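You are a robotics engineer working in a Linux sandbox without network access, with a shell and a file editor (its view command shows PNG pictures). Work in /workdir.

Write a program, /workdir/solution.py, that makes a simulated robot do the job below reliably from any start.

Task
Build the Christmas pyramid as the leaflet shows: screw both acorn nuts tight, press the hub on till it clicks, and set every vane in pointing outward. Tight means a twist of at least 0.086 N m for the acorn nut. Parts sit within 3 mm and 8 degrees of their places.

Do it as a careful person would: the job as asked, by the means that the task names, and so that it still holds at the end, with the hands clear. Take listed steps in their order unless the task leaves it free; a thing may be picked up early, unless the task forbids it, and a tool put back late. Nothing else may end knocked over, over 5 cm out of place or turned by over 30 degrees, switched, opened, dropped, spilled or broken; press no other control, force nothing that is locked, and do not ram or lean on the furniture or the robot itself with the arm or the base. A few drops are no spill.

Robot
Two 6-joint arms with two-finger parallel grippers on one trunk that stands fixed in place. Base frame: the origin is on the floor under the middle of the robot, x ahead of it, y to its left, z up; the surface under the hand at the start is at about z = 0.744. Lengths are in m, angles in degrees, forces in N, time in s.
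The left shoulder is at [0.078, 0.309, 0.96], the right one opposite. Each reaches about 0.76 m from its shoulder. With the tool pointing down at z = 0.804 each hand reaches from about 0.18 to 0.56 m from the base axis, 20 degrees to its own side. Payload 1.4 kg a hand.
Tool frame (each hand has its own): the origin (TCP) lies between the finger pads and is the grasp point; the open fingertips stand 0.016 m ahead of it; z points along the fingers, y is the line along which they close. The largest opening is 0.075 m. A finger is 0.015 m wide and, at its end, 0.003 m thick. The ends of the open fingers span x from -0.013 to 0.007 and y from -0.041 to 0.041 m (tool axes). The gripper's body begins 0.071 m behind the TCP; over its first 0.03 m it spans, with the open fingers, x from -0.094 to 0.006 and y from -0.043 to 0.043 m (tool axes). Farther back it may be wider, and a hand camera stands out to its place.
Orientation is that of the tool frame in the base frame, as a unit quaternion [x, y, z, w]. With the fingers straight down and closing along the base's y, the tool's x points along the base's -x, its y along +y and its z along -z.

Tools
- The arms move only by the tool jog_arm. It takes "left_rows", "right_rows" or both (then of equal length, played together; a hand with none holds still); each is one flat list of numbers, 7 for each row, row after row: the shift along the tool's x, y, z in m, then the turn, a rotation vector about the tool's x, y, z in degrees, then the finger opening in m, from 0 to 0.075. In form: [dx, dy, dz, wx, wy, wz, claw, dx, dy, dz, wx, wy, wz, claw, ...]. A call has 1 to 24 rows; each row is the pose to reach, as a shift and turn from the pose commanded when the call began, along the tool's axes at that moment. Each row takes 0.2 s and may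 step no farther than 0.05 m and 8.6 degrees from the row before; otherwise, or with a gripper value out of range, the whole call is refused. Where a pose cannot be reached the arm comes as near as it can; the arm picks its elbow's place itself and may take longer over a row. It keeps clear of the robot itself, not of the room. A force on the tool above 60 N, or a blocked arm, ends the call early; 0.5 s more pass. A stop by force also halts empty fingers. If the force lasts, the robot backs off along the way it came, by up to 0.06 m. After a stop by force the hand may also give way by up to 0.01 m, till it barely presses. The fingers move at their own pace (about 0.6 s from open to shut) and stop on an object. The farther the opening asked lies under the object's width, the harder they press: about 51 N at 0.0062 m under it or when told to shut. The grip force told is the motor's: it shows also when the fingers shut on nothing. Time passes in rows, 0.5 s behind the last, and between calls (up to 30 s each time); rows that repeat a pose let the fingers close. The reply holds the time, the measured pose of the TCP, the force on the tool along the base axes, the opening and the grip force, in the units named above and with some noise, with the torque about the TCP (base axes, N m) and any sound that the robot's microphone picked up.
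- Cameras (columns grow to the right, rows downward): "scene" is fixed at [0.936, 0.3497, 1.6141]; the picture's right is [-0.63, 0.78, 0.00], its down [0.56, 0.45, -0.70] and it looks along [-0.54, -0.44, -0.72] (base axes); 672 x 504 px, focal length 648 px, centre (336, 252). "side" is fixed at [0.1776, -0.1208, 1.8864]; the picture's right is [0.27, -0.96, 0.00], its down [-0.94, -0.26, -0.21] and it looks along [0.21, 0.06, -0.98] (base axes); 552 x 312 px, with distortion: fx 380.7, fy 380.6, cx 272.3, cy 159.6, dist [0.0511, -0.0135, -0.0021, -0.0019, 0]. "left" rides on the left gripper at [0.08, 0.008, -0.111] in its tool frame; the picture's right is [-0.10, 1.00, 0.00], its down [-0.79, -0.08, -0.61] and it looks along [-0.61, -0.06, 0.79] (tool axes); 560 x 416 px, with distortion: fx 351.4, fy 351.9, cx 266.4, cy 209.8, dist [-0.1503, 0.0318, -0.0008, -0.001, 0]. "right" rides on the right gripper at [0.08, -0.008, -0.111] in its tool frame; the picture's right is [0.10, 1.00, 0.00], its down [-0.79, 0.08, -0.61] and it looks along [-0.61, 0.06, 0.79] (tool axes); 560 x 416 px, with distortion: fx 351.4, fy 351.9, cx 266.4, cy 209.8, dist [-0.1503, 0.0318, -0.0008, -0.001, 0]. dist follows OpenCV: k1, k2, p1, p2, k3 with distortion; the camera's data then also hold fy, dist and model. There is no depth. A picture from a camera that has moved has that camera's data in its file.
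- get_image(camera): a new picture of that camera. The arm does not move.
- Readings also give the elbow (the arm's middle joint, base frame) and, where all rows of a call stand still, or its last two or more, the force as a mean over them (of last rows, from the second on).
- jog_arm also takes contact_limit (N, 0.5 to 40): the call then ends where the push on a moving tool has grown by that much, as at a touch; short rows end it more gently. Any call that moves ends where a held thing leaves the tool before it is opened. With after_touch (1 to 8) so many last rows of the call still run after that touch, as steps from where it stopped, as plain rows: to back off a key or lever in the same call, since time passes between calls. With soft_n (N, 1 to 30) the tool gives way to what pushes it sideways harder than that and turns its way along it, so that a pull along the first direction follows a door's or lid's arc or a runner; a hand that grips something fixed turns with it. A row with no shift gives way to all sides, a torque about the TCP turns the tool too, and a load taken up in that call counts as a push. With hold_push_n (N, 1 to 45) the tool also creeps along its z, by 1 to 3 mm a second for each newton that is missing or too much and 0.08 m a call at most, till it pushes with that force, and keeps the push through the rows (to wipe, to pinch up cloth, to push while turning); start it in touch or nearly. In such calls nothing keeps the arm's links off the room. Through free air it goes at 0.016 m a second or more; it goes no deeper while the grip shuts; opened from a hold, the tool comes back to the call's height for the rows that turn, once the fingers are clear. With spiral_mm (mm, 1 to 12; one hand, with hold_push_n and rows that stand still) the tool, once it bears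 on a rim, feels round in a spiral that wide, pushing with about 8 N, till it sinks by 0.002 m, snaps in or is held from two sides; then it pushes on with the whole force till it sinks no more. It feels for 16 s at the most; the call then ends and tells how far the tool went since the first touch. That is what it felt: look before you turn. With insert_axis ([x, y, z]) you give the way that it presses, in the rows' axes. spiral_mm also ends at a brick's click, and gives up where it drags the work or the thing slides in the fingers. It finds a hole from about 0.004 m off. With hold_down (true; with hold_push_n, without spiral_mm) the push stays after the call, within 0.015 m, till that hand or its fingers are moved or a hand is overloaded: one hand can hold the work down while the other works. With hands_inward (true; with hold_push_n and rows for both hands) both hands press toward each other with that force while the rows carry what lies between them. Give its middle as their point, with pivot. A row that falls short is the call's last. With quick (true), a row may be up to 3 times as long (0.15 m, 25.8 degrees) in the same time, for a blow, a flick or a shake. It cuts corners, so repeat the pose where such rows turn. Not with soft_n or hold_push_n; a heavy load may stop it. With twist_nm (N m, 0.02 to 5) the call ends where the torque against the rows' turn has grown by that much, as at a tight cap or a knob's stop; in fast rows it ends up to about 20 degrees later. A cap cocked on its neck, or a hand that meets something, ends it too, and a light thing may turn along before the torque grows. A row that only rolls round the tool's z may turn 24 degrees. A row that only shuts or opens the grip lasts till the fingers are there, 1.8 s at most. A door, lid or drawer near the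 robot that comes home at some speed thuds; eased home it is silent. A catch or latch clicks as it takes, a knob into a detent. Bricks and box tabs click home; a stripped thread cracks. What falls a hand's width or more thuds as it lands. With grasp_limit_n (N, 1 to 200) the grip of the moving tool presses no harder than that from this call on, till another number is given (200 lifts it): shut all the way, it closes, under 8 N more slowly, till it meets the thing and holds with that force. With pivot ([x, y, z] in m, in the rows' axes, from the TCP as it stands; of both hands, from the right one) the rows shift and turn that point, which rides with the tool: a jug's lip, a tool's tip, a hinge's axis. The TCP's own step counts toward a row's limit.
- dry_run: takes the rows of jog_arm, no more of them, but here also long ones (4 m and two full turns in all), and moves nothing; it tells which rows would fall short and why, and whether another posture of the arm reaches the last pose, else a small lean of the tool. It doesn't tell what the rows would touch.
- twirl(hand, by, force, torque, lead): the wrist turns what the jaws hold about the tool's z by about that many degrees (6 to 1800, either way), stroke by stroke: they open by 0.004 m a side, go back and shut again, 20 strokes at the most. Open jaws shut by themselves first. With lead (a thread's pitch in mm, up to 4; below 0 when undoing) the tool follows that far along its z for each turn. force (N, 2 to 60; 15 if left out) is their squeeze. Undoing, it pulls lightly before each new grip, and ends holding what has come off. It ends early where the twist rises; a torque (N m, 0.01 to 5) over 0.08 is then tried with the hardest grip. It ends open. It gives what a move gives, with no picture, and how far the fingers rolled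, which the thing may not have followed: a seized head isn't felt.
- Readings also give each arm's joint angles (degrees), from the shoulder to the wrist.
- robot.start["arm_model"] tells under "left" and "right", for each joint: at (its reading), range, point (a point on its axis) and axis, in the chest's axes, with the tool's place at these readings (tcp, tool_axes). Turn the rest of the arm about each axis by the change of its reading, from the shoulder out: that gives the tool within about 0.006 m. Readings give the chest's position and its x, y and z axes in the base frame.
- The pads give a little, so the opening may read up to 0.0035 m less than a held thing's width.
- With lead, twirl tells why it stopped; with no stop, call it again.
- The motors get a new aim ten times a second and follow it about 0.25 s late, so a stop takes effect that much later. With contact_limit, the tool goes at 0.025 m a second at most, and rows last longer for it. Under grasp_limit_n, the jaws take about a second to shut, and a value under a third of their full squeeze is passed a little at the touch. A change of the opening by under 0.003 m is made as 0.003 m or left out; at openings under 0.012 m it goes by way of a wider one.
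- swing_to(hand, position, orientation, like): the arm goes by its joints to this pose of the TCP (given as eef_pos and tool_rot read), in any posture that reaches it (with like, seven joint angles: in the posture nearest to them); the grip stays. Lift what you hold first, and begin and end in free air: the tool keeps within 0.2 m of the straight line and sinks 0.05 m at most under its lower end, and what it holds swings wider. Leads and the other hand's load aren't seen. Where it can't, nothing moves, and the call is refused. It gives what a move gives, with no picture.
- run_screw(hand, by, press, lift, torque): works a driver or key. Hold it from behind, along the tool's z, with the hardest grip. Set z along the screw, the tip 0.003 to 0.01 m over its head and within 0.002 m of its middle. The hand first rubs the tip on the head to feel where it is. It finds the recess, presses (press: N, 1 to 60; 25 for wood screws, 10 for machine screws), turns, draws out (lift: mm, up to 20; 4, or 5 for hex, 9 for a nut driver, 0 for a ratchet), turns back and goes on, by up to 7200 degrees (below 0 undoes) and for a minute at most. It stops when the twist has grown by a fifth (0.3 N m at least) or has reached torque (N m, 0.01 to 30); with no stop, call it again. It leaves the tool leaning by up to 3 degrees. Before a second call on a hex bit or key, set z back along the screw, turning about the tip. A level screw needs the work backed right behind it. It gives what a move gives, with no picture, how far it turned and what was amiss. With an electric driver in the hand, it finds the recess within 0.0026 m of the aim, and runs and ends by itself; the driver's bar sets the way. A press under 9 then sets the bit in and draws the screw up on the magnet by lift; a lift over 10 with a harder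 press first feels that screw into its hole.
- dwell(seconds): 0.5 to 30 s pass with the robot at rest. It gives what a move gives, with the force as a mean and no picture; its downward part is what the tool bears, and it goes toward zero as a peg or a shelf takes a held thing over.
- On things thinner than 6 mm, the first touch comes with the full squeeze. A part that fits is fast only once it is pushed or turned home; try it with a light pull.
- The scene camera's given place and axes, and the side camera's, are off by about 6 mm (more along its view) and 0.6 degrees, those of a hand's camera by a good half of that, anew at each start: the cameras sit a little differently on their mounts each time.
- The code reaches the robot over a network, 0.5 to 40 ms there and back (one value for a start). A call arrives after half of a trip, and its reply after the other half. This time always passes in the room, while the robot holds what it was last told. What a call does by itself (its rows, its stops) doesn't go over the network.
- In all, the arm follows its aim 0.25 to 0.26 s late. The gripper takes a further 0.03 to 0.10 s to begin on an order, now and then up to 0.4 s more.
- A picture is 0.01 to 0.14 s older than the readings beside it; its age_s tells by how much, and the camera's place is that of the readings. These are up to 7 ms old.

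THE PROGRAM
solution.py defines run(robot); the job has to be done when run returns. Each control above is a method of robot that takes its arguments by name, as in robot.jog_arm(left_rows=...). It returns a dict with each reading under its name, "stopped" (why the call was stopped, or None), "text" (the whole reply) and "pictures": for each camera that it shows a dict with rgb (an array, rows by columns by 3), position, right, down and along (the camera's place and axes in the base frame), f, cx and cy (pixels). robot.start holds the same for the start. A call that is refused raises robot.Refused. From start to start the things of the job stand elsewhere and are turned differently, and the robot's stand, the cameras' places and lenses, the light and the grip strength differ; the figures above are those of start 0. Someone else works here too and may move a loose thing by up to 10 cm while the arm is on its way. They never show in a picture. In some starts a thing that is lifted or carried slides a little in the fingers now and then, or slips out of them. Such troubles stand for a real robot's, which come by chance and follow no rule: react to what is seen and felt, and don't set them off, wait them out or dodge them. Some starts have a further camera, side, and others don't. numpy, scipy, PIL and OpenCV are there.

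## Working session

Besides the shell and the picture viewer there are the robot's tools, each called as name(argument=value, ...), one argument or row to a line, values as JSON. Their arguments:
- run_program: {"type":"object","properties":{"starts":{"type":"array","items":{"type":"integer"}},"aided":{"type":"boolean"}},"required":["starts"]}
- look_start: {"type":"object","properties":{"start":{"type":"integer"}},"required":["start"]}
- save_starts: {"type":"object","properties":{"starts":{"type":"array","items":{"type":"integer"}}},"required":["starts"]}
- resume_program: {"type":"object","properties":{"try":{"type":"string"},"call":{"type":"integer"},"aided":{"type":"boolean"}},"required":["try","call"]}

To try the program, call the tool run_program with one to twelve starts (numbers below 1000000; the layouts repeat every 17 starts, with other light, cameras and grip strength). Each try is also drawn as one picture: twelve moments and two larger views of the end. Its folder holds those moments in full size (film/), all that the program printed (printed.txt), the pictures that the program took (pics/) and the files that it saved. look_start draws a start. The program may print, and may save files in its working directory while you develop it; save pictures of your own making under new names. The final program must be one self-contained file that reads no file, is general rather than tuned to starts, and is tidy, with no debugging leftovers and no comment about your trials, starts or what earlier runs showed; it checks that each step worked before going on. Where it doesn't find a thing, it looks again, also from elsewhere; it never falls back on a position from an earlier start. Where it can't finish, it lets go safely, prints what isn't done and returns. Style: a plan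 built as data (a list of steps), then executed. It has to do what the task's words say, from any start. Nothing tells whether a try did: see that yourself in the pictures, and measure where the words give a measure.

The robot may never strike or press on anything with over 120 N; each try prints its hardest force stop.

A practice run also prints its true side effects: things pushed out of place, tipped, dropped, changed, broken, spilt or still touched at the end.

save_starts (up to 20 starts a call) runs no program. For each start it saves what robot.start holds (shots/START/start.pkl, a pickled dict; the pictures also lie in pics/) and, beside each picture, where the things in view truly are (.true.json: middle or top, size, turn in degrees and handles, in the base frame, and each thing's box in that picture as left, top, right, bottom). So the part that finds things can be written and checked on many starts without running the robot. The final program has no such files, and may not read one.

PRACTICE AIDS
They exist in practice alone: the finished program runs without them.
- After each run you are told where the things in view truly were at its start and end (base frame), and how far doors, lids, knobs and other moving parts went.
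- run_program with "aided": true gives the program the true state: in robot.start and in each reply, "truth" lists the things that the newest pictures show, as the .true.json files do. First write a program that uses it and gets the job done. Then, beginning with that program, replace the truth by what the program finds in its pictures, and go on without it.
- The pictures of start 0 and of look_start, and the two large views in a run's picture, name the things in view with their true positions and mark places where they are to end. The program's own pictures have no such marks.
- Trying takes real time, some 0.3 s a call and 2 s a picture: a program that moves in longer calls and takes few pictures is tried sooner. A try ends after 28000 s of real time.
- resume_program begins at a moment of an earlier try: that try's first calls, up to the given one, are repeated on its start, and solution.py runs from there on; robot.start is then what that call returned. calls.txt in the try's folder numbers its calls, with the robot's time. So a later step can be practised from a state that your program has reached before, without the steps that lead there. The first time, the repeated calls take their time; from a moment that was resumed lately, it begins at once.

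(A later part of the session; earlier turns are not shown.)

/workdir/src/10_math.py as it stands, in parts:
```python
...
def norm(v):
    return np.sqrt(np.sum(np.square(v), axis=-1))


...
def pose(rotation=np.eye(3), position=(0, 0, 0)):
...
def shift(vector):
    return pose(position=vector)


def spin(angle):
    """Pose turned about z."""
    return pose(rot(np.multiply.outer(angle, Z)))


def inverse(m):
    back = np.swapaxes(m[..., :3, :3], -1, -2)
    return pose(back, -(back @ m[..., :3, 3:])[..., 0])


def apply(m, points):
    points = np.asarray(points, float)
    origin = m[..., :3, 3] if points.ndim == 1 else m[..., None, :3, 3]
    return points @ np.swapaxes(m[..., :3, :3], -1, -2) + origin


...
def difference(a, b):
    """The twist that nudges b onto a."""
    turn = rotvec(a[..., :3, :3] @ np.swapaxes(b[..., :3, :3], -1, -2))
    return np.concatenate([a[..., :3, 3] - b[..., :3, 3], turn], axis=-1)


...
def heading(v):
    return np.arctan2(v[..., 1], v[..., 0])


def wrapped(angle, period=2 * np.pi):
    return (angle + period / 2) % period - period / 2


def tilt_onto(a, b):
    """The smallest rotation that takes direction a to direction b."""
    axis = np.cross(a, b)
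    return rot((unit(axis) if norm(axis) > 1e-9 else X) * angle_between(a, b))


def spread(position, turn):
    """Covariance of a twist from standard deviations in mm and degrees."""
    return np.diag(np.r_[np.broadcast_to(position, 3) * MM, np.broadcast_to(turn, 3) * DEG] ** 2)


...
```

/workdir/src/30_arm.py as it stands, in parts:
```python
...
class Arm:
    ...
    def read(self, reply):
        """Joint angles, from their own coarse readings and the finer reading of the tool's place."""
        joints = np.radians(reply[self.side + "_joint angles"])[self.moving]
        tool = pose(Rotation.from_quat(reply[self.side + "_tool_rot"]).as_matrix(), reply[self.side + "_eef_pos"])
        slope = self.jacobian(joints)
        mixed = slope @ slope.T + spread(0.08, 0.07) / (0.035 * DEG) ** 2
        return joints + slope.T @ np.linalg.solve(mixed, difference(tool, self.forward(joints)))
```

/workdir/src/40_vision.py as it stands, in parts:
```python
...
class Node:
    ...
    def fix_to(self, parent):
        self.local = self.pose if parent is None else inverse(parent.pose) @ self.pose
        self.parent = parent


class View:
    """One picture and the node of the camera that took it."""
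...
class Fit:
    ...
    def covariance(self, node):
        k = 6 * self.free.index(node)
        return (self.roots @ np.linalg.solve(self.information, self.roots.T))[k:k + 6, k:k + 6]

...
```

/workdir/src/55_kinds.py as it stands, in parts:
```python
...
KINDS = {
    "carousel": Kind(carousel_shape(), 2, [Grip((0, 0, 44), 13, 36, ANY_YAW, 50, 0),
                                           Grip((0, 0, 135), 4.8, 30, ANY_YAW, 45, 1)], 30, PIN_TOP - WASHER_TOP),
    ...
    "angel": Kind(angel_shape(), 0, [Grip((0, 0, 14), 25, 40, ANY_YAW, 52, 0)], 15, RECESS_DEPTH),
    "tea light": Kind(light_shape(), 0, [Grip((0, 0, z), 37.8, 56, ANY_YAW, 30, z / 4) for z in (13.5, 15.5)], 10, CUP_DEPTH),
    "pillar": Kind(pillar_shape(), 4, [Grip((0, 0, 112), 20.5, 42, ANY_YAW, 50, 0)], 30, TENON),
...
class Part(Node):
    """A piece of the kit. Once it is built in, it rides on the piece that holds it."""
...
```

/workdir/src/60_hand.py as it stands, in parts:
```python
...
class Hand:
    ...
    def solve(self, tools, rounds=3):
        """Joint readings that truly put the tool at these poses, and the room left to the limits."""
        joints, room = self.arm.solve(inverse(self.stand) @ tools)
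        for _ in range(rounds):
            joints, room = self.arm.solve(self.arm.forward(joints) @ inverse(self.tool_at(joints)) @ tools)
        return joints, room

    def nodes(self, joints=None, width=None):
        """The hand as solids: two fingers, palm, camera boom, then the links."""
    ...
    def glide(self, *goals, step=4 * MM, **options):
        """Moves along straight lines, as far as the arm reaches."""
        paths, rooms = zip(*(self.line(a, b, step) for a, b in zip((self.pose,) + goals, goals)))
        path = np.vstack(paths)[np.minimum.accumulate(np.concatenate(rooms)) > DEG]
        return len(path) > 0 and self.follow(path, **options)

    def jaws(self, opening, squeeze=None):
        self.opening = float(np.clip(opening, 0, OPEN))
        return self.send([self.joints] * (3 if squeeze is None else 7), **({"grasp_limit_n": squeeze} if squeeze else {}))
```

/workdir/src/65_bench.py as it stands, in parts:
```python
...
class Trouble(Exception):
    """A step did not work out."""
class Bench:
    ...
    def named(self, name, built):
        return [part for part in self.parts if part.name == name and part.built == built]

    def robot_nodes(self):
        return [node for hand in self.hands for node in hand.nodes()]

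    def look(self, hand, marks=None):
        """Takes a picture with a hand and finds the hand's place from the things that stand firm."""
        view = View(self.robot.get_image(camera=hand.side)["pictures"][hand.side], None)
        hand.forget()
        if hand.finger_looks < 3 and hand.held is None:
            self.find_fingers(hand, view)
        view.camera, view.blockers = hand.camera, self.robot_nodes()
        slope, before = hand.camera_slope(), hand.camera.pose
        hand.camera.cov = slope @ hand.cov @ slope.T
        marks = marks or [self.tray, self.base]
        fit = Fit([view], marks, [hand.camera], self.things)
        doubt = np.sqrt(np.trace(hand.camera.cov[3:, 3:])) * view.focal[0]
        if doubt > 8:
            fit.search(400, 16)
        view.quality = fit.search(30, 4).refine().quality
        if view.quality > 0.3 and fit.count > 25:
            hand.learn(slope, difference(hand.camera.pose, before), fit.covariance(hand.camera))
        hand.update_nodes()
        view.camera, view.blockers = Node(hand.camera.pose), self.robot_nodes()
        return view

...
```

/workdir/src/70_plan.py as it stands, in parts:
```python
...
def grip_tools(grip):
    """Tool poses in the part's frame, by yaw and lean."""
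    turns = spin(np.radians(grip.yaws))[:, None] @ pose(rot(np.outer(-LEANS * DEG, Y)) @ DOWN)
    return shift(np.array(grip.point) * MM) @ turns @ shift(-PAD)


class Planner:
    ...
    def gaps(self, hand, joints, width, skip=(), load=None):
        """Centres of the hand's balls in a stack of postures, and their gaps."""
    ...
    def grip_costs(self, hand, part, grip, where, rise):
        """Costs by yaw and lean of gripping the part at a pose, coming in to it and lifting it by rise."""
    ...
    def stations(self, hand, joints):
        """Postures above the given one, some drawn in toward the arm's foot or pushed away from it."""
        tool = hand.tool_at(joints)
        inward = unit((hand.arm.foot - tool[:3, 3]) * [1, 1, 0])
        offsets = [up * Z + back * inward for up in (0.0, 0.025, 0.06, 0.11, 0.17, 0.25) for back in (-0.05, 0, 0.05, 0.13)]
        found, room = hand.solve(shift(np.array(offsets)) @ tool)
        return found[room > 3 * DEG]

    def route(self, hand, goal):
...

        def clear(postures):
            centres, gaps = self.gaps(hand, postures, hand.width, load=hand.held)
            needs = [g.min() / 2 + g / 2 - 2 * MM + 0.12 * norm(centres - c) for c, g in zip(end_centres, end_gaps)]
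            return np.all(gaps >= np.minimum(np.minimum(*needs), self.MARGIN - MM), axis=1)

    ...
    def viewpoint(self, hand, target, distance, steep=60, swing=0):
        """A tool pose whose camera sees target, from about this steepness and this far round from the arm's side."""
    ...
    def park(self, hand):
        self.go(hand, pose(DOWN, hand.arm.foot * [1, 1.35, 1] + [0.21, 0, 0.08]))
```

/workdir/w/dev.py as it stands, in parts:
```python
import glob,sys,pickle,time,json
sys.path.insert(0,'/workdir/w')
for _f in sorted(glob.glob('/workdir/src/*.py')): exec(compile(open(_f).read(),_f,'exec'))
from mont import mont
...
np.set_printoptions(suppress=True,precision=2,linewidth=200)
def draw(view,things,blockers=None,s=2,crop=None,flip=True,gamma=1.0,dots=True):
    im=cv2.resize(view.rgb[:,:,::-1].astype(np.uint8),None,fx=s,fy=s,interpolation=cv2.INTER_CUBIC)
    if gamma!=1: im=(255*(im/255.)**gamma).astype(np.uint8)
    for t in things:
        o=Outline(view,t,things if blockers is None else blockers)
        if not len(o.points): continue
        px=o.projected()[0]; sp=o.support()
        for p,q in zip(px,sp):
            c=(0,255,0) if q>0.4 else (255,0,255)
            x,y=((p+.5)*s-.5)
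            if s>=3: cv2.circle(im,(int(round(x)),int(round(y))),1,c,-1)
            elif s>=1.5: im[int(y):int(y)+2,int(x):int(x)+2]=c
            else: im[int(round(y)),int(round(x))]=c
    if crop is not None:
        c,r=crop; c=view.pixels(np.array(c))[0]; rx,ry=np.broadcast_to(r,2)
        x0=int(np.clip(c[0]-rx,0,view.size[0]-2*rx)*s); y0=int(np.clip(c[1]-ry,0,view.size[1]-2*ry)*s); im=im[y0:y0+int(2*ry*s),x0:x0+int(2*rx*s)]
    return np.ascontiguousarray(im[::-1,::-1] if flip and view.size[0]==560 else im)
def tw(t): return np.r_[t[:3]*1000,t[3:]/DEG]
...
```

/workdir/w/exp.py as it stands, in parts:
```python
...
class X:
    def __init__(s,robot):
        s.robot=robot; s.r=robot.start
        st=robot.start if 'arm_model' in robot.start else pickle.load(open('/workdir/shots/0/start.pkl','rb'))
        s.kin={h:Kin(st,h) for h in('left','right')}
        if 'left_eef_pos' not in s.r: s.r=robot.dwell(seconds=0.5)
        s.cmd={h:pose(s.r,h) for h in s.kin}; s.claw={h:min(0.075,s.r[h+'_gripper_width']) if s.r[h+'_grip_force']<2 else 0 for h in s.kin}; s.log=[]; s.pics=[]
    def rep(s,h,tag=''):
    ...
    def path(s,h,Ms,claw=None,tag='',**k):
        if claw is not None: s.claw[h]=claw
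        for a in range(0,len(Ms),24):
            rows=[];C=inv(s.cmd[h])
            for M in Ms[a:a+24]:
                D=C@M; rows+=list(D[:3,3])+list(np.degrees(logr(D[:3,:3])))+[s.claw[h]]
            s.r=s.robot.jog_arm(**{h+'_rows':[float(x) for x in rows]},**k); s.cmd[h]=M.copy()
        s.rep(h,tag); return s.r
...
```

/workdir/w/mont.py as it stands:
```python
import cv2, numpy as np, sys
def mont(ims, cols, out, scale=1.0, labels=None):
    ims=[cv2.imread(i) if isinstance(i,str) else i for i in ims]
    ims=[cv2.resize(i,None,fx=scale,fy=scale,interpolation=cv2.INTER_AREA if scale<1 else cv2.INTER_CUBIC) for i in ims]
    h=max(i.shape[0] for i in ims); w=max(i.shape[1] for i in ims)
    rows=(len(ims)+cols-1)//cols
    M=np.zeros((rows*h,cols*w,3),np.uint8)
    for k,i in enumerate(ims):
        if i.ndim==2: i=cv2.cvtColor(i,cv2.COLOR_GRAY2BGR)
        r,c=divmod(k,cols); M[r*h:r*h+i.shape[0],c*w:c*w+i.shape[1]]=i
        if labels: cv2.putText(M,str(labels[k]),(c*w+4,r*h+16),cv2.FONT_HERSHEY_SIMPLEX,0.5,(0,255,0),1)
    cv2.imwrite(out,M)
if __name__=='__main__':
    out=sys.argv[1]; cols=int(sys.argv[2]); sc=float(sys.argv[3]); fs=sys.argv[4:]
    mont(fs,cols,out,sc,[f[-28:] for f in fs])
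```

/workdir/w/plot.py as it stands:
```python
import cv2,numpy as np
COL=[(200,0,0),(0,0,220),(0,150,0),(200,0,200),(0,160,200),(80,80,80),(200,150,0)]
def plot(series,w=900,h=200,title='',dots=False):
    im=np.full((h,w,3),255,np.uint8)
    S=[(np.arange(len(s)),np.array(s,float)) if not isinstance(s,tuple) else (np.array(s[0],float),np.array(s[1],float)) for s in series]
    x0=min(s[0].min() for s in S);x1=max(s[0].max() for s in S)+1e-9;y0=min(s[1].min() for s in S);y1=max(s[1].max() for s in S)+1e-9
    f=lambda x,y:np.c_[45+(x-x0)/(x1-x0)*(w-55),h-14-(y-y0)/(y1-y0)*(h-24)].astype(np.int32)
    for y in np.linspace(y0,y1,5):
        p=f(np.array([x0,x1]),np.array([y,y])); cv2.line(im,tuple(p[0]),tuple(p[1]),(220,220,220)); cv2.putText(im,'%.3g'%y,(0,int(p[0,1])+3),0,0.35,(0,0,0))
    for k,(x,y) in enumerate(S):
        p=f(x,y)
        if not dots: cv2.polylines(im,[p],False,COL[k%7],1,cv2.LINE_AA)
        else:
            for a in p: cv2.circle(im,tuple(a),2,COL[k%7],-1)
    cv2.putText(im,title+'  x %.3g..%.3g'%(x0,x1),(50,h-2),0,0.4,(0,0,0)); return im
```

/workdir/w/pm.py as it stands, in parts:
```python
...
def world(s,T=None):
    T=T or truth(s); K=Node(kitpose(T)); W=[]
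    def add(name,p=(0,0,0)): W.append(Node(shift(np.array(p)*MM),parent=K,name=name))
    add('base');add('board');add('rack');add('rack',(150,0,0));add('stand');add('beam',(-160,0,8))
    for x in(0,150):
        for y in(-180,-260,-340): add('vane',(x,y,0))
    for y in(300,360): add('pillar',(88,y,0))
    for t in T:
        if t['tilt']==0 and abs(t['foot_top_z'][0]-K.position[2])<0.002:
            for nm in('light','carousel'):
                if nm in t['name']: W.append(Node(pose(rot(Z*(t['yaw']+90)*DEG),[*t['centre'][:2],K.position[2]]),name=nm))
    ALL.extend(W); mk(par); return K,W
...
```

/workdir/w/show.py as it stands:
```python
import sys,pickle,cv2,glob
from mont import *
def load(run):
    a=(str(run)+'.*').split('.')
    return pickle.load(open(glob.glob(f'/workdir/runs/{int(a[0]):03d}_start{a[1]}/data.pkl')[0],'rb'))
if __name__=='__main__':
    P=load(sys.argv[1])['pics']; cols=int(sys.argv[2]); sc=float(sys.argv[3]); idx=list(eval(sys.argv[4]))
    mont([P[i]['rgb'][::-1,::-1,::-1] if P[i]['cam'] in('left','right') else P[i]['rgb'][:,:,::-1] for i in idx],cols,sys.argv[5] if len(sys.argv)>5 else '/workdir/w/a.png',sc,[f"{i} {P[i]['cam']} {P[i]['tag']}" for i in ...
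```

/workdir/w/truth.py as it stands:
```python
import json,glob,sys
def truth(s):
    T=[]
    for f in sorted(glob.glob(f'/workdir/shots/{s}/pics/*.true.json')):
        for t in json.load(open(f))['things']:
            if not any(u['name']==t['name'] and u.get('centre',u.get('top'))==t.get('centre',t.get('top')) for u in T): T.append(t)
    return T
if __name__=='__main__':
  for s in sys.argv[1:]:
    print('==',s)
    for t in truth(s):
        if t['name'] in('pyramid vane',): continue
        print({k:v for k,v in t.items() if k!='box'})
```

```bash
cd /workdir && rm -rf .git && cat > src/85_handle.py <<'E'


# ---------------------------------------------------------------------------
# Taking parts up and setting them in.
# ---------------------------------------------------------------------------

class Handler:
    HOVER = 12 * MM

    def __init__(self, bench, planner):
        self.bench, self.planner = bench, planner

    def holds(self, hand, part, start, seat, turns):
        """The holds with which a hand can take the part from one pose to a seat, best first."""
        rise, holds = part.kind.depth * MM + self.HOVER, []
        for grip in part.kind.grips:
            costs = self.planner.grip_costs(hand, part, grip, start, 28 * MM) + grip.cost
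            if costs.min() == np.inf:
                continue
            if grip.yaws is ANY_YAW:
                table = self.planner.grip_costs(hand, part, grip, seat, rise)
                tables = [np.roll(table, k, axis=0) for k in range(0, len(table), len(table) // turns if turns else 1)]
            else:
                tables = [self.planner.grip_costs(hand, part, grip, seat @ spin(2 * np.pi * k / turns), rise)
                          for k in range(turns)]
            costs, tools = costs + np.min(tables, axis=0), grip_tools(grip)
            holds += [Hold(hand, grip, tools[i, j], LEANS[j], costs[i, j]) for i, j in np.argwhere(costs < np.inf)]
        return sorted(holds, key=lambda hold: hold.cost)

    def pick(self, part, hold):
        hand, grip, bench = hold.hand, hold.grip, self.bench
        back = shift(-grip.back * MM * Z)
        hand.jaws(grip.opening * MM)
        self.planner.go(hand, part.pose @ hold.tool @ back)
        view = bench.look(hand)
        fit = bench.measure(part, [view], spread((3, 3, 0.3), (0.3, 0.3, 3 * bool(part.kind.folds))))
        tool = part.pose @ hold.tool
        hand.glide(tool @ back, tool)
        hand.jaws(0, part.kind.squeeze)
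        if abs(hand.width / MM - grip.width + 1) > 3.5:
            raise Trouble(f"the {part.name} is not between the fingers")
        part.fix_to(hand.tool)
        hand.held = part
        across = hold.tool[:3, 1]
        centre = apply(part.local, np.array(grip.point) * MM)
        part.local = pose(tilt_onto(part.local[:3, :3] @ across, Y), centre * [1, 0, 1]) @ shift(-centre) @ part.local
        hand.glide(shift(28 * MM * Z) @ hand.pose)

    def tool_for(self, hand, seat, turns):
        """The tool pose that brings the held part to the seat with the least turn."""
        yaw = heading((inverse(seat) @ hand.held.pose)[:3, 0])
        return seat @ spin(yaw - wrapped(yaw, 2 * np.pi / turns) if turns else yaw) @ inverse(hand.held.local)

    def carry(self, hand, grip, seat, turns):
        part, count = hand.held, turns or 72
        tools = seat @ spin(2 * np.pi * np.arange(count) / count) @ inverse(part.local)
        above = shift((part.kind.depth * MM + self.HOVER) * Z) @ tools
        costs = sum(self.planner.costs(hand, stage, grip.opening * MM, least=-2 * MM)
                    for stage in (tools, above, tools @ shift(-grip.back * MM * Z)))
        if costs.min() == np.inf:
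            raise Trouble(f"the {part.name} cannot be set in as it is held")
        self.planner.go(hand, above[np.argmin(costs)])

    def release(self, hand, grip, host):
        part, hand.held = hand.held, None
        part.fix_to(host)
        hand.jaws(grip.opening * MM)
        hand.glide(hand.pose @ shift(-grip.back * MM * Z), step=6 * MM)
E
cat > w/harness.py <<'E'
"""dev harness: builds sol.py from src, wraps the robot, checkpoints"""
import glob,sys,os,pickle,time,json,types,traceback
sys.path.insert(0,'/workdir/w')
sol=types.ModuleType('sol'); sys.modules['sol']=sol
for _f in sorted(glob.glob('/workdir/src/*.py')): exec(compile(open(_f).read(),_f,'exec'),sol.__dict__)
from sol import *
from truth import truth
from mont import mont
np.set_printoptions(suppress=True,precision=2,linewidth=200)
_s=open('/workdir/w/dev.py').read(); exec(_s[_s.index('def draw'):])
def kitpose(T):
    g=lambda n:np.array([t['centre'] for t in T if n in t['name']])
    v=g('vane');p=g('pillar');b=g('beam'); u=p.mean(0)-v.mean(0); a=np.arctan2(u[1],u[0])-np.arctan2(0.59,0.112)
    R=rot(a*Z); return pose(R,np.vstack([v,p,b]).mean(0)-R@np.array([(-23.9*6+88*2-160)/9+1,(-260*6+660)/9,(25.7*6+73*2+13)/9])*MM)
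REAL=[None]
class Rob:
    def __init__(s,r): REAL[0]=r; s.n=0
    def __getstate__(s): return dict(n=s.n)
    def __setstate__(s,d): s.__dict__.update(d)
    def __getattr__(s,k):
        a=getattr(REAL[0],k)
        if k in('start','Refused'): return a
        def f(**kw):
            s.n+=1; r=a(**kw)
            if r.get('stopped') or any(w in r.get('text','') for w in('click','thud','crack','ound')): print('  !!',s.n,k,r.get('stopped'),[l for l in r['text'].split('\n') if not l.startswith(('left_','right_','chest','t:'))])
            return r
        return f
def _vs(v): d=dict(v.__dict__); return dict(picture=dict(rgb=v.rgb.astype(np.uint8),f=v.focal[0],fy=v.focal[1],cx=v.centre[0]+.5,cy=v.centre[1]+.5,dist=v.lens),camera=v.camera,blockers=v.blockers,quality=d.get('quality',0))
def _vl(v,d): View.__init__(v,d['picture'],d['camera'],d['blockers']); v.quality=d['quality']
View.__getstate__=_vs; View.__setstate__=_vl
def ck(obj,n): pickle.dump(obj,open(f'ck_{n}.pkl','wb')); print('CHECKPOINT',n)
def hook_look():
    L=Bench.look
    def look(s,hand,*a,**k):
        b=hand.pose; v=L(s,hand,*a,**k); print('  look',s.robot.n,hand.side,'q %.2f'%v.quality,tw(difference(hand.pose,b))); v.n=s.robot.n; return v
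    Bench.look=look
    M=Bench.measure
    def measure(s,part,views,*a,**k):
        b=part.local; f=M(s,part,views,*a,**k); print('  measure',part.name,'q %.2f'%f.quality,f.count,tw(difference(part.local,b)),'sd',tw(np.sqrt(np.diag(f.covariance(part))))); snap(s,views[-1]); return f
    Bench.measure=measure
def snap(b,v,tag=''):
    n=getattr(v,'n',0); th=[b.tray,b.base]+b.parts
    cv2.imwrite(f'o{n:04d}{tag}.jpg',draw(v,th,s=1.5,gamma=.8),[1,90])
    pickle.dump((v,[(t.name,t.pose) for t in th]),open(f'v{n:04d}{tag}.pkl','wb'))
def seed(b,T,extra=()):
    K=b.kit.local=kitpose(T); c=spread(1,1)
    add=lambda n,w:b.parts.append(Part(n,w,c))
    add('beam',K@shift(np.array(BATTENS)*MM))
    for p in RACK_PEGS: add('vane',K@shift(np.array(p)*MM))
    for p in STAND_HOLES: add('pillar',K@shift(np.array(p)*MM))
    for t in T:
        for n in('tea light','angel','spruce','carousel'):
            if n in t['name']: add(n,pose(rot(Z*(t['yaw']+90)*DEG),[*t['centre'][:2],K[2,3]-.012*(t['foot_top_z'][0]<K[2,3]-.006)]))
    for n,p,y in extra: add(n,K@shift(np.array(p)*MM)@spin(y*DEG))
def st(h,tag=''): print(tag,'w %.1f'%(h.width/MM),'g',h.reply[h.side+'_grip_force'],'F',h.force,'T',h.torque)
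E
cat > solution.py <<'E'
import sys; sys.path.insert(0,'/workdir/w')
from harness import *
def run(robot):
    sys.stdout=open('log.txt','w',buffering=1); hook_look()
    b=Bench(Rob(robot)); P=Planner(b); H=Handler(b,P); L,R=b.hands
    seed(b,truth(5),[('nut',(-60.6,280,0),0),('nut',(-30.3,375.3,0),0),('hub',(-51.5,217.9,0),40)])
    try:
        for h in(R,L): b.look(h); P.park(h)
        for h,y in((R,-.25),(L,.25)):
            for t,d,s,w in(((0,y/2,0),.3,60,0),((0,y,0),.3,60,40),((0,0,0),.28,45,-30)):
                P.go(h,P.viewpoint(h,apply(b.kit.pose,t),d,s,w)); snap(b,b.look(h))
            if h is R: P.park(h)
        ck((b,P,H),b.robot.n)
        def place(name,host,at,turns,press=3):
            part=b.named(name,False)[0]; seat=host.pose@shift(np.array(at)*MM); t0=time.process_time()
            hold=H.holds(L,part,part.pose,seat,turns)[0]; h=L; print('==',name,hold.grip.point,hold.lean,hold.cost,time.process_time()-t0)
            H.pick(part,hold); st(h,'picked'); H.carry(h,hold.grip,seat,turns)
            v=b.look(h); b.measure(part,[v],spread((1.5,.5,1),(.7,3,1)))
            T=H.tool_for(h,seat,turns); err=lambda:tw(difference(part.pose,seat))[:5]
            print('hover',err())
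            d=part.kind.depth
            for z in [d+6,d+3]+list(np.arange(d,-press-.1,-3)):
                h.glide(shift(z*MM*Z)@T,step=1.5*MM); st(h,f'z {z} {err()}')
                if z==d+3:
                    P.go(R,P.viewpoint(R,seat[:3,3]+.02*Z,.2,25)); v2=b.look(R); b.measure(part,[v2],spread(1.5,1)); print(err())
            snap(b,b.look(R))
            H.release(h,hold.grip,host); part.built=True; vs=[b.look(h),b.look(R)]; b.measure(part,vs,spread(2,2)); print('final',err()); P.park(R); ck((b,P,H),b.robot.n); return part
        c=place('carousel',b.base,(0,0,WASHER_TOP),0,8)
        place('spruce',c,(RECESS_SPAN,0,DISC_TOP-RECESS_DEPTH),0)
        place('tea light',b.base,(*CUPS[3],BASE_TOP-CUP_DEPTH),0,5)
        place('pillar',b.base,(0,PILLAR_SPAN,BASE_TOP-TENON),4)
    except Exception: traceback.print_exc(file=sys.stdout)
E
```

```text
(no output)
```

run_program(
  starts=[22],
)

```text
start 22: the program ran to its end; ended at 90 s after 51 calls; force stops 0; side effects: none; picture: runs/014_start22/film.png
truly, at the start (base frame, m): carousel with spindle middle [0.452, 0.184, 0.825], turned -60.0 degrees; turned angel middle [0.424, 0.4, 0.759], turned 21.0 degrees; turned spruce middle [0.412, 0.326, 0.771], turned 71.0 degrees; turned pillar middle [0.472, 0.284, 0.82], turned -90.0 degrees; turned pillar middle [0.471, 0.344, 0.82], turned -90.0 degrees; cross beam middle [0.224, -0.016, 0.76], turned -90.0 degrees; pyramid vane middle [0.435, -0.196, 0.772], turned 0.0 degrees; pyramid vane middle [0.435, -0.276, 0.772], turned 0.0 degrees; pyramid vane middle [0.435, -0.356, 0.772], turned 0.0 degrees; pyramid vane middle [0.285, -0.196, 0.772], turned 0.0 degrees; pyramid vane middle [0.285, -0.276, 0.772], turned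 0.0 degrees; pyramid vane middle [0.285, -0.356, 0.772], turned 0.0 degrees; wax tea light middle [0.247, 0.134, 0.755], turned -90.0 degrees; wax tea light middle [0.19, 0.215, 0.75], turned 166.0 degrees; wax tea light middle [0.247, 0.274, 0.755], turned -90.0 degrees; wax tea light middle [0.264, 0.347, 0.755], turned -18.0 degrees
truly, at the end (base frame, m): carousel with spindle middle [0.383, -0.016, 0.846], turned -99.0 degrees; turned angel middle [0.424, 0.4, 0.759], turned 21.0 degrees; turned spruce middle [0.412, 0.326, 0.771], turned 71.0 degrees; turned pillar middle [0.472, 0.284, 0.82], turned -90.0 degrees; turned pillar middle [0.471, 0.344, 0.82], turned -90.0 degrees; cross beam middle [0.224, -0.016, 0.76], turned -90.0 degrees; pyramid vane middle [0.435, -0.196, 0.772], turned 0.0 degrees; pyramid vane middle [0.435, -0.276, 0.772], turned 0.0 degrees; pyramid vane middle [0.435, -0.356, 0.772], turned 0.0 degrees; pyramid vane middle [0.285, -0.196, 0.772], turned 0.0 degrees; pyramid vane middle [0.285, -0.276, 0.772], turned 0.0 degrees; pyramid vane middle [0.285, -0.356, 0.772], turned 0.0 degrees; wax tea light middle [0.247, 0.134, 0.755], turned -90.0 degrees; wax tea light middle [0.19, 0.215, 0.75], turned 166.0 degrees; wax tea light middle [0.247, 0.274, 0.755], turned -90.0 degrees; wax tea light middle [0.264, 0.347, 0.755], turned -18.0 degrees
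```

```bash
cd /workdir && cat $(ls -d runs/* | tail -1)/log.txt
```

```text
  look 1 right q 0.00 [ 0.  0.  0.  0.  0. -0.]
  look 5 left q 0.00 [ 0.  0.  0. -0. -0. -0.]
  look 9 right q 0.00 [0. 0. 0. 0. 0. 0.]
  look 11 right q 0.00 [ 0.  0.  0. -0.  0.  0.]
  look 13 right q 0.00 [ 0.  0.  0.  0. -0. -0.]
  look 17 left q 0.00 [ 0.  0.  0. -0.  0. -0.]
  look 19 left q 0.00 [ 0.  0.  0. -0. -0.  0.]
  look 22 left q 0.00 [ 0.  0.  0. -0.  0.  0.]
CHECKPOINT 22
== carousel (0, 0, 44) -14 0.8199165226096463 0.48716912200000007
  look 25 left q 0.00 [ 0.  0.  0. -0. -0. -0.]
  measure carousel q 0.00 0 [0. 0. 0. 0. 0. 0.] sd [3.  3.  0.3 0.3 0.3 3. ]
picked w 12.5 g 31.2 F [-0.3  0.5 -1.5] T [-0.02 -0.08 -0.02]
  look 30 left q 0.00 [ 0.  0.  0. -0.  0. -0.]
  measure carousel q 0.00 0 [ 0.  0.  0. -0.  0. -0.] sd [1.5 0.5 1.  0.7 3.  1. ]
hover [-2.24  2.47 29.54  0.28  0.45]
z 26 [-1.71  0.9  23.8   0.08  0.38] w 12.5 g 31.5 F [ 0.5 -0.8  0.1] T [ 0.04  0.03 -0.02]
z 23 [-1.61  1.44 21.78  0.26  0.39] w 12.5 g 31.9 F [ 0.4 -1.2  0.9] T [0.06 0.07 0.04]
  look 34 right q 0.00 [ 0.  0.  0. -0. -0. -0.]
  measure carousel q 0.00 0 [ 0.  0.  0. -0.  0. -0.] sd [1.5 1.5 1.5 1.  1.  1. ]
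[-1.61  1.44 21.78  0.26  0.39]
z 20.0 [-2.52  3.16 16.35  0.48  0.49] w 12.5 g 31.4 F [ 0.2 -0.4 -0.3] T [-0.02  0.01  0.01]
z 17.0 [-2.16  2.77 15.32  0.51  0.49] w 12.5 g 31.5 F [-0.5  2.  -0.6] T [ 0.01  0.02 -0.01]
z 14.0 [-2.49  3.2  11.79  0.46  0.45] w 12.5 g 31.5 F [-0.2 -0.1 -0.3] T [0.03 0.01 0.02]
z 11.0 [-2.12  2.64  9.92  0.5   0.5 ] w 12.5 g 31.6 F [-1.7  3.  -0.3] T [ 0.04  0.   -0.03]
z 8.0 [-2.86  3.68  5.86  0.67  0.64] w 12.5 g 30.9 F [-0.3  0.7 -0.5] T [-0.01 -0.01 -0.01]
z 5.0 [-2.41  3.    3.95  0.58  0.58] w 12.5 g 31.1 F [-0.2 -0.7 -0.1] T [0.03 0.01 0.04]
z 2.0 [-2.66  3.35  0.08  0.55  0.55] w 12.5 g 31.4 F [-0.8  0.8  0.5] T [-0.02  0.02 -0.01]
z -1.0 [-2.54  3.18 -0.49  0.63  0.61] w 12.5 g 31.5 F [-1.6  1.2  0.9] T [0.02 0.08 0.03]
z -4.0 [-1.76  4.21 -0.8   0.82  0.27] w 12.5 g 31.6 F [-0.9 -0.8  4.4] T [-0.02  0.1   0.  ]
z -7.0 [-1.87  4.32 -0.95  0.81  0.27] w 12.5 g 31.7 F [-1.2 -0.6  5.2] T [0.02 0.14 0.  ]
  look 45 right q 0.00 [ 0.  0.  0. -0. -0. -0.]
  look 48 left q 0.00 [ 0.  0.  0. -0. -0. -0.]
  look 49 right q 0.00 [ 0.  0.  0. -0. -0. -0.]
  measure carousel q 0.00 0 [0. 0. 0. 0. 0. 0.] sd [2. 2. 2. 2. 2. 2.]
final [-1.87  4.32 -0.95  0.81  0.27]
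CHECKPOINT 50
== spruce (0, 0, 21) -14 1.670905739687036 0.18755762699999945
Traceback (most recent call last):
  File "solution.py", line 29, in run
    place('spruce',c,(RECESS_SPAN,0,DISC_TOP-RECESS_DEPTH),0)
    ~~~~~^^^^^^^^^^^^^^^^^^^^^^^^^^^^^^^^^^^^^^^^^^^^^^^^^^^^
  File "solution.py", line 17, in place
    H.pick(part,hold); st(h,'picked'); H.carry(h,hold.grip,seat,turns)
    ~~~~~~^^^^^^^^^^^
  File "/workdir/src/85_handle.py", line 34, in pick
    self.planner.go(hand, part.pose @ hold.tool @ back)
    ~~~~~~~~~~~~~~~^^^^^^^^^^^^^^^^^^^^^^^^^^^^^^^^^^^^
  File "/workdir/src/70_plan.py", line 131, in go
    corners, path = self.route(hand, goal), []
                    ~~~~~~~~~~^^^^^^^^^^^^
  File "/workdir/src/70_plan.py", line 123, in route
    raise Trouble(f"no clear way for the {hand.side} hand")
sol.Trouble: no clear way for the left hand
```

```bash
cd /workdir && python3 - <<'E'
s=open('src/65_bench.py').read()
s=s.replace('''    def robot_nodes(self):
        return [node for hand in self.hands for node in hand.nodes()]
''','''    def robot_nodes(self, looking=None):
        """What of the robot may stand in a camera's way."""
        return [node for hand in self.hands for node in hand.nodes() if hand is not looking or node.shape is not BOOM_SHAPE]
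''').replace("self.robot_nodes()","self.robot_nodes(hand)")
open('src/65_bench.py','w').write(s)
E
cat > w/t17.py <<'E'
from harness import *
b,P,H=pickle.load(open('runs/014_start22/ck_50.pkl','rb')); L,R=b.hands
part=b.named('spruce',False)[0]; c=b.named('carousel',True)[0]
hold=H.holds(L,part,part.pose,c.pose@shift([.031,0,.003]),0)[0]
g=L.solve(part.pose@hold.tool@shift(-.048*Z))[0]; print(L.joints/DEG,g/DEG)
c,gp=P.gaps(L,np.array([L.joints,g]),.04); print(gp.min(1)*1e3,gp.argmin(1),gp.shape)
for j in(L.joints,g):
    s=P.stations(L,j); c,gp=P.gaps(L,s,.04); print(gp.min(1)*1e3,gp.argmin(1))
E
python3 w/t17.py
```

```text
Traceback (most recent call last):
  File "/workdir/w/t17.py", line 4, in <module>
    hold=H.holds(L,part,part.pose,c.pose@shift([.031,0,.003]),0)[0]
         ~~~~~~~^^^^^^^^^^^^^^^^^^^^^^^^^^^^^^^^^^^^^^^^^^^^^^^^
  File "/workdir/src/85_handle.py", line 26, in holds
    costs, tools = costs + np.min(tables, axis=0), grip_tools(grip)
                           ~~~~~~^^^^^^^^^^^^^^^^
ValueError: zero-size array to reduction operation minimum which has no identity
```

```bash
cd /workdir && sed -i 's/grip.yaws is ANY_YAW/grip.yaws == ANY_YAW/' src/85_handle.py && python3 w/t17.py
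```

```text
[ 56.9   42.57  74.88  63.89 104.73 -88.3 ] [-19.78  23.61 117.16  37.17  75.94  96.28]
[14. 14.] [16 28] (2, 175)
[12.45 14.   14.   14.   13.21 14.   14.   14.   14.   14.   14.   14.   14.  ] [148  16   0 172 140   0   0 172   0   0 172   0 172]
[-3.04 14.   14.   14.   -2.82 14.   14.   14.   -4.43 14.   14.   14.   14.   14.   14.   14.   14.   14.   14.   14.  ] [ 92  28 156 156 122 156 156 156  92 156 156 156 156 156 156 156 156 156 156 156]
```

```bash
cd /workdir && python3 - <<'E'
s=open('src/70_plan.py').read()
a=s.index("        def clear(postures):"); b=s.index("        raise Trouble(f\"no clear way")
s=s[:a]+'''        def spare(postures):
            centres, gaps = self.gaps(hand, postures, hand.width, load=hand.held)
            needs = [g.min() / 2 + g / 2 - 2 * MM + 0.12 * norm(centres - c) for c, g in zip(end_centres, end_gaps)]
            return np.min(gaps - np.minimum(np.minimum(*needs), self.MARGIN - MM), axis=1)

        def snag(a, b):
            postures = np.linspace(a, b, int(norm((b - a) * hand.LEVERS) / 0.009) + 4)
            for sample in (postures[2::5], postures):
                spares = spare(sample)
                if spares.min() < 0:
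                    return sample[np.argmin(spares)]
            return None

        nodes = np.vstack([self.stations(hand, joints) for joints in (ends[0], ends[1], ends.mean(axis=0))])
        nodes = np.vstack([ends, nodes[spare(nodes) >= 0]]) if len(nodes) else ends
        edges = (nodes - nodes[:, None]) * hand.LEVERS
        lengths, checked = norm(edges) + 0.03, set()
        for _ in range(300):
            distances, before = dijkstra(lengths, indices=0, return_predecessors=True)
            if distances[1] == np.inf:
                break
            way = [1]
            while way[0] != 0:
                way.insert(0, before[way[0]])
            for a, b in set(zip(way, way[1:])) - checked:
                found = snag(nodes[a], nodes[b])
                if found is not None:
                    offsets = (found - nodes[:, None]) * hand.LEVERS
                    share = np.clip(np.sum(offsets * edges, axis=2) / (norm(edges) ** 2 + 1e-9), 0, 1)
                    lengths += 0.1 * np.exp(-(norm(offsets - share[..., None] * edges) / 0.04) ** 2)
                    lengths[a, b] = lengths[b, a] = np.inf
                    break
                checked.add((a, b))
            else:
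                return nodes[way]
'''+s[b:]
open('src/70_plan.py','w').write(s)
E
echo "t0=time.time(); print(P.route(L,g)/DEG,time.time()-t0)" >> w/t17.py; python3 w/t17.py | tail -5
```

```text
[ 56.9   42.57  74.88  63.89 104.73 -88.3 ] [-19.78  23.61 117.16  37.17  75.94  96.28]
[14. 14.] [16 28] (2, 175)
[12.45 14.   14.   14.   13.21 14.   14.   14.   14.   14.   14.   14.   14.  ] [148  16   0 172 140   0   0 172   0   0 172   0 172]
[-3.04 14.   14.   14.   -2.82 14.   14.   14.   -4.43 14.   14.   14.   14.   14.   14.   14.   14.   14.   14.   14.  ] [ 92  28 156 156 122 156 156 156  92 156 156 156 156 156 156 156 156 156 156 156]Traceback (most recent call last):
  File "/workdir/w/t17.py", line 9, in <module>
    t0=time.time(); print(P.route(L,g)/DEG,time.time()-t0)
                          ~~~~~~~^^^^^
  File "/workdir/src/70_plan.py", line 133, in route
    raise Trouble(f"no clear way for the {hand.side} hand")
sol.Trouble: no clear way for the left hand
```

run_program(
  starts=[22],
)

```text
start 22: the program ran to its end; ended at 117 s after 61 calls; force stops 0; side effects: none; picture: runs/015_start22/film.png
truly, at the start (base frame, m): carousel with spindle middle [0.452, 0.184, 0.825], turned -60.0 degrees; turned angel middle [0.424, 0.4, 0.759], turned 21.0 degrees; turned spruce middle [0.412, 0.326, 0.771], turned 71.0 degrees; turned pillar middle [0.472, 0.284, 0.82], turned -90.0 degrees; turned pillar middle [0.471, 0.344, 0.82], turned -90.0 degrees; cross beam middle [0.224, -0.016, 0.76], turned -90.0 degrees; pyramid vane middle [0.435, -0.196, 0.772], turned 0.0 degrees; pyramid vane middle [0.435, -0.276, 0.772], turned 0.0 degrees; pyramid vane middle [0.435, -0.356, 0.772], turned 0.0 degrees; pyramid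 vane middle [0.285, -0.196, 0.772], turned 0.0 degrees; pyramid vane middle [0.285, -0.276, 0.772], turned 0.0 degrees; pyramid vane middle [0.285, -0.356, 0.772], turned 0.0 degrees; wax tea light middle [0.247, 0.134, 0.755], turned -90.0 degrees; wax tea light middle [0.19, 0.215, 0.75], turned 166.0 degrees; wax tea light middle [0.247, 0.274, 0.755], turned -90.0 degrees; wax tea light middle [0.264, 0.347, 0.755], turned -18.0 degrees
truly, at the end (base frame, m): carousel with spindle middle [0.382, -0.015, 0.846], turned 105.0 degrees; turned angel middle [0.424, 0.4, 0.759], turned 21.0 degrees; turned spruce middle [0.413, 0.327, 0.771], turned 58.0 degrees; turned pillar middle [0.472, 0.284, 0.82], turned -90.0 degrees; turned pillar middle [0.471, 0.344, 0.82], turned -90.0 degrees; cross beam middle [0.224, -0.016, 0.76], turned -90.0 degrees; pyramid vane middle [0.435, -0.196, 0.772], turned 0.0 degrees; pyramid vane middle [0.435, -0.276, 0.772], turned 0.0 degrees; pyramid vane middle [0.435, -0.356, 0.772], turned 0.0 degrees; pyramid vane middle [0.285, -0.196, 0.772], turned 0.0 degrees; pyramid vane middle [0.285, -0.276, 0.772], turned 0.0 degrees; pyramid vane middle [0.285, -0.356, 0.772], turned 0.0 degrees; wax tea light middle [0.247, 0.134, 0.755], turned -90.0 degrees; wax tea light middle [0.19, 0.215, 0.75], turned 166.0 degrees; wax tea light middle [0.247, 0.274, 0.755], turned -90.0 degrees; wax tea light middle [0.264, 0.347, 0.755], turned -18.0 degrees
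```

```bash
cd /workdir && cat $(ls -d runs/* | tail -1)/log.txt
```

```text
  look 1 right q 0.73 [ 2.13 -9.85 -0.21 -2.58  0.33  1.31]
  look 5 left q 0.80 [-0.29 -0.38  2.32  0.98 -2.24  1.62]
  look 9 right q 0.74 [ 0.11 -0.16  1.7   0.6   0.55  0.14]
  look 11 right q 0.79 [ 1.47  3.13 -0.49 -0.24 -0.1  -0.07]
  look 13 right q 0.75 [-1.26 -0.43  1.51  0.11 -0.06  0.25]
  look 17 left q 0.77 [ 0.62 -0.08  1.18 -0.11 -0.09 -0.09]
  look 19 left q 0.73 [ 0.61  0.47 -0.17  0.06 -0.09 -0.21]
  look 21 left q 0.76 [-0.66 -0.23 -0.52  0.18  0.15  0.16]
CHECKPOINT 21
== carousel (0, 0, 44) -14 0.8054926091304341 0.5591932019999999
  look 24 left q 0.86 [ 0.44 -0.27  0.91 -0.08 -0.05  0.01]
  measure carousel q 0.76 544 [ 0.56  0.11  0.07 -0.24  0.13 -0.24] sd [0.07 0.07 0.2  0.07 0.05 0.25]
picked w 12.5 g 27.2 F [ 0.4 -0.3 -1.1] T [0.01 0.   0.03]
  look 30 left q 0.71 [-1.26 -0.81 -0.09  0.18 -0.03 -0.13]
  measure carousel q 0.67 604 [-0.61  0.22  0.63 -0.27 -0.45 -0.12] sd [0.09 0.05 0.19 0.06 0.17 0.21]
hover [-2.39  4.67 26.85 -0.32  2.01]
z 26 [-2.41  2.59 23.04 -0.18  0.95] w 12.5 g 27.3 F [ 0.8 -1.  -0.1] T [ 0.05  0.02 -0.02]
z 23 [-0.54  1.01 21.86  0.1   0.54] w 12.5 g 27.2 F [-0.8  1.1  0.3] T [ 0.04 -0.02 -0.02]
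  look 35 right q 0.65 [-0.71 -0.44 -1.92 -0.01 -0.28 -0.49]
  measure carousel q 0.80 288 [ 0.43  0.33 -0.73  0.24 -0.23  0.36] sd [0.92 0.32 0.21 0.21 0.24 0.63]
[-0.95  0.97 22.67  0.68  0.51]
z 20.0 [-1.34  0.54 18.89  0.32  0.12] w 12.5 g 27.3 F [-1.4  0.2 -0.2] T [-0.03  0.02  0.02]
z 17.0 [-0.91  0.46 16.43  0.43  0.11] w 12.5 g 27.4 F [-0.2  0.  -0.5] T [0.02 0.01 0.03]
z 14.0 [-1.41  0.8  13.28  0.34  0.19] w 12.5 g 27.3 F [-0.3 -0.1 -0.1] T [ 0.02 -0.05  0.03]
z 11.0 [-0.87  0.46 10.87  0.38  0.16] w 12.5 g 26.9 F [-0.4 -0.8  0. ] T [-0.03  0.01  0.  ]
z 8.0 [-1.54  0.91  6.77  0.2   0.31] w 12.5 g 27.8 F [-0.5  0.8 -0.2] T [ 0.03 -0.04 -0.02]
z 5.0 [-2.17  1.33  3.47  0.3   0.23] w 12.5 g 27.6 F [ 0.1 -0.1  0.2] T [ 0.01 -0.02 -0.02]
z 2.0 [-0.89  0.5   2.29  0.47  0.08] w 12.5 g 27.0 F [-2.3  0.5 -0.3] T [ 0.    0.01 -0.02]
z -1.0 [-1.15  0.67  0.93  0.43  0.11] w 12.5 g 27.7 F [0.9 1.  3.8] T [ 0.07 -0.01  0.04]
z -4.0 [-1.32  0.78  0.75  0.39  0.14] w 12.5 g 27.0 F [0.8 1.3 2.8] T [ 0.15 -0.03  0.02]
z -7.0 [-1.4   0.74  0.51  0.35  0.14] w 12.5 g 27.3 F [-0.3  0.9  2.8] T [ 0.1  -0.02 -0.01]
  look 46 right q 0.69 [ 0.14 -0.74  0.12 -0.03  0.01 -0.04]
  look 49 left q 0.74 [ 0.31 -1.2  -0.39  0.05  0.04  0.04]
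  look 50 right q 0.71 [ 0.04 -0.31  0.08 -0.01  0.01 -0.  ]
  measure carousel q 0.75 879 [ 1.61 -1.02  0.6   0.24 -0.07 -0.06] sd [0.07 0.07 0.13 0.06 0.06 0.27]
final [ 0.21 -0.28  1.12  0.49  0.47]
CHECKPOINT 52
== spruce (0, 0, 21) -14 1.7966165627164439 0.17191020300000037
  look 56 left q 0.79 [ 0.5   2.13  0.2   0.03 -0.07 -0.  ]
  measure spruce q 0.59 119 [ 0.86  0.13  0.11  0.03 -0.    0.  ] sd [0.14 0.16 0.29 0.28 0.27 0.  ]
  !! 59 jog_arm stopped in row 8 (left hand): the held thing left the tool; the commanded pose is now the measured one ["left joints allow a turn about the tool's z of: [220.0, -20.0]", 'stopped in row 8 (left hand): the held thing left the tool; the commanded pose is now the measured one']
picked w 6.2 g 15.5 F [-1.1  0.2  1.5] T [ 0.01  0.01 -0.01]
  !! 61 jog_arm stopped in row 3 (left hand): the held thing left the tool; the commanded pose is now the measured one ["left joints allow a turn about the tool's z of: [220.0, -20.0]", 'stopped in row 3 (left hand): the held thing left the tool; the commanded pose is now the measured one']
Traceback (most recent call last):
  File "solution.py", line 29, in run
    place('spruce',c,(RECESS_SPAN,0,DISC_TOP-RECESS_DEPTH),0)
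    ~~~~~^^^^^^^^^^^^^^^^^^^^^^^^^^^^^^^^^^^^^^^^^^^^^^^^^^^^
  File "solution.py", line 17, in place
    H.pick(part,hold); st(h,'picked'); H.carry(h,hold.grip,seat,turns)
                                       ~~~~~~~^^^^^^^^^^^^^^^^^^^^^^^^
  File "/workdir/src/85_handle.py", line 62, in carry
    self.planner.go(hand, above[np.argmin(costs)])
    ~~~~~~~~~~~~~~~^^^^^^^^^^^^^^^^^^^^^^^^^^^^^^^
  File "/workdir/src/70_plan.py", line 146, in go
    raise Trouble(f"the {hand.side} hand was stopped on its way: {hand.reply['stopped']}")
sol.Trouble: the left hand was stopped on its way: stopped in row 3 (left hand): the held thing left the tool; the commanded pose is now the measured one
```

```bash
cd /workdir && cat > w/ov.py <<'E'
import sys,glob,cv2,numpy as np
d=sorted(glob.glob('/workdir/runs/%03d_start%s'%(int(sys.argv[1].split('.')[0]),sys.argv[1].split('.')[1] if '.' in sys.argv[1] else '*')))[0]
cols=int(sys.argv[2]); W=int(sys.argv[3]); ims=[]
for n in sys.argv[4:]:
    n,*c=n.split(':')
    for f in sorted(glob.glob(d+'/o%04d*.jpg'%int(n))):
        im=cv2.imread(f)
        if c: x,y,r=map(int,c); im=im[max(y-r*3//4,0):y+r*3//4,max(x-r,0):x+r]
        im=cv2.resize(im,(W,W*3//4),interpolation=cv2.INTER_AREA if im.shape[1]>W else cv2.INTER_CUBIC); cv2.putText(im,f[len(d)+2:-4],(4,16),0,.55,(0,255,255),2); ims.append(im)
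while len(ims)%cols: ims.append(ims[0]*0)
cv2.imwrite('/workdir/w/a.png',np.vstack([np.hstack(ims[k:k+cols]) for k in range(0,len(ims),cols)]))
E
python3 w/ov.py 15 3 620 24 30 35 46 49 56; ls runs/015_start22/film
```

```text
00_0s.png
01_12s.png
02_20s.png
03_31s.png
04_46s.png
05_51s.png
06_64s.png
07_70s.png
08_81s.png
09_97s.png
10_106s.png
11_117s.png
```

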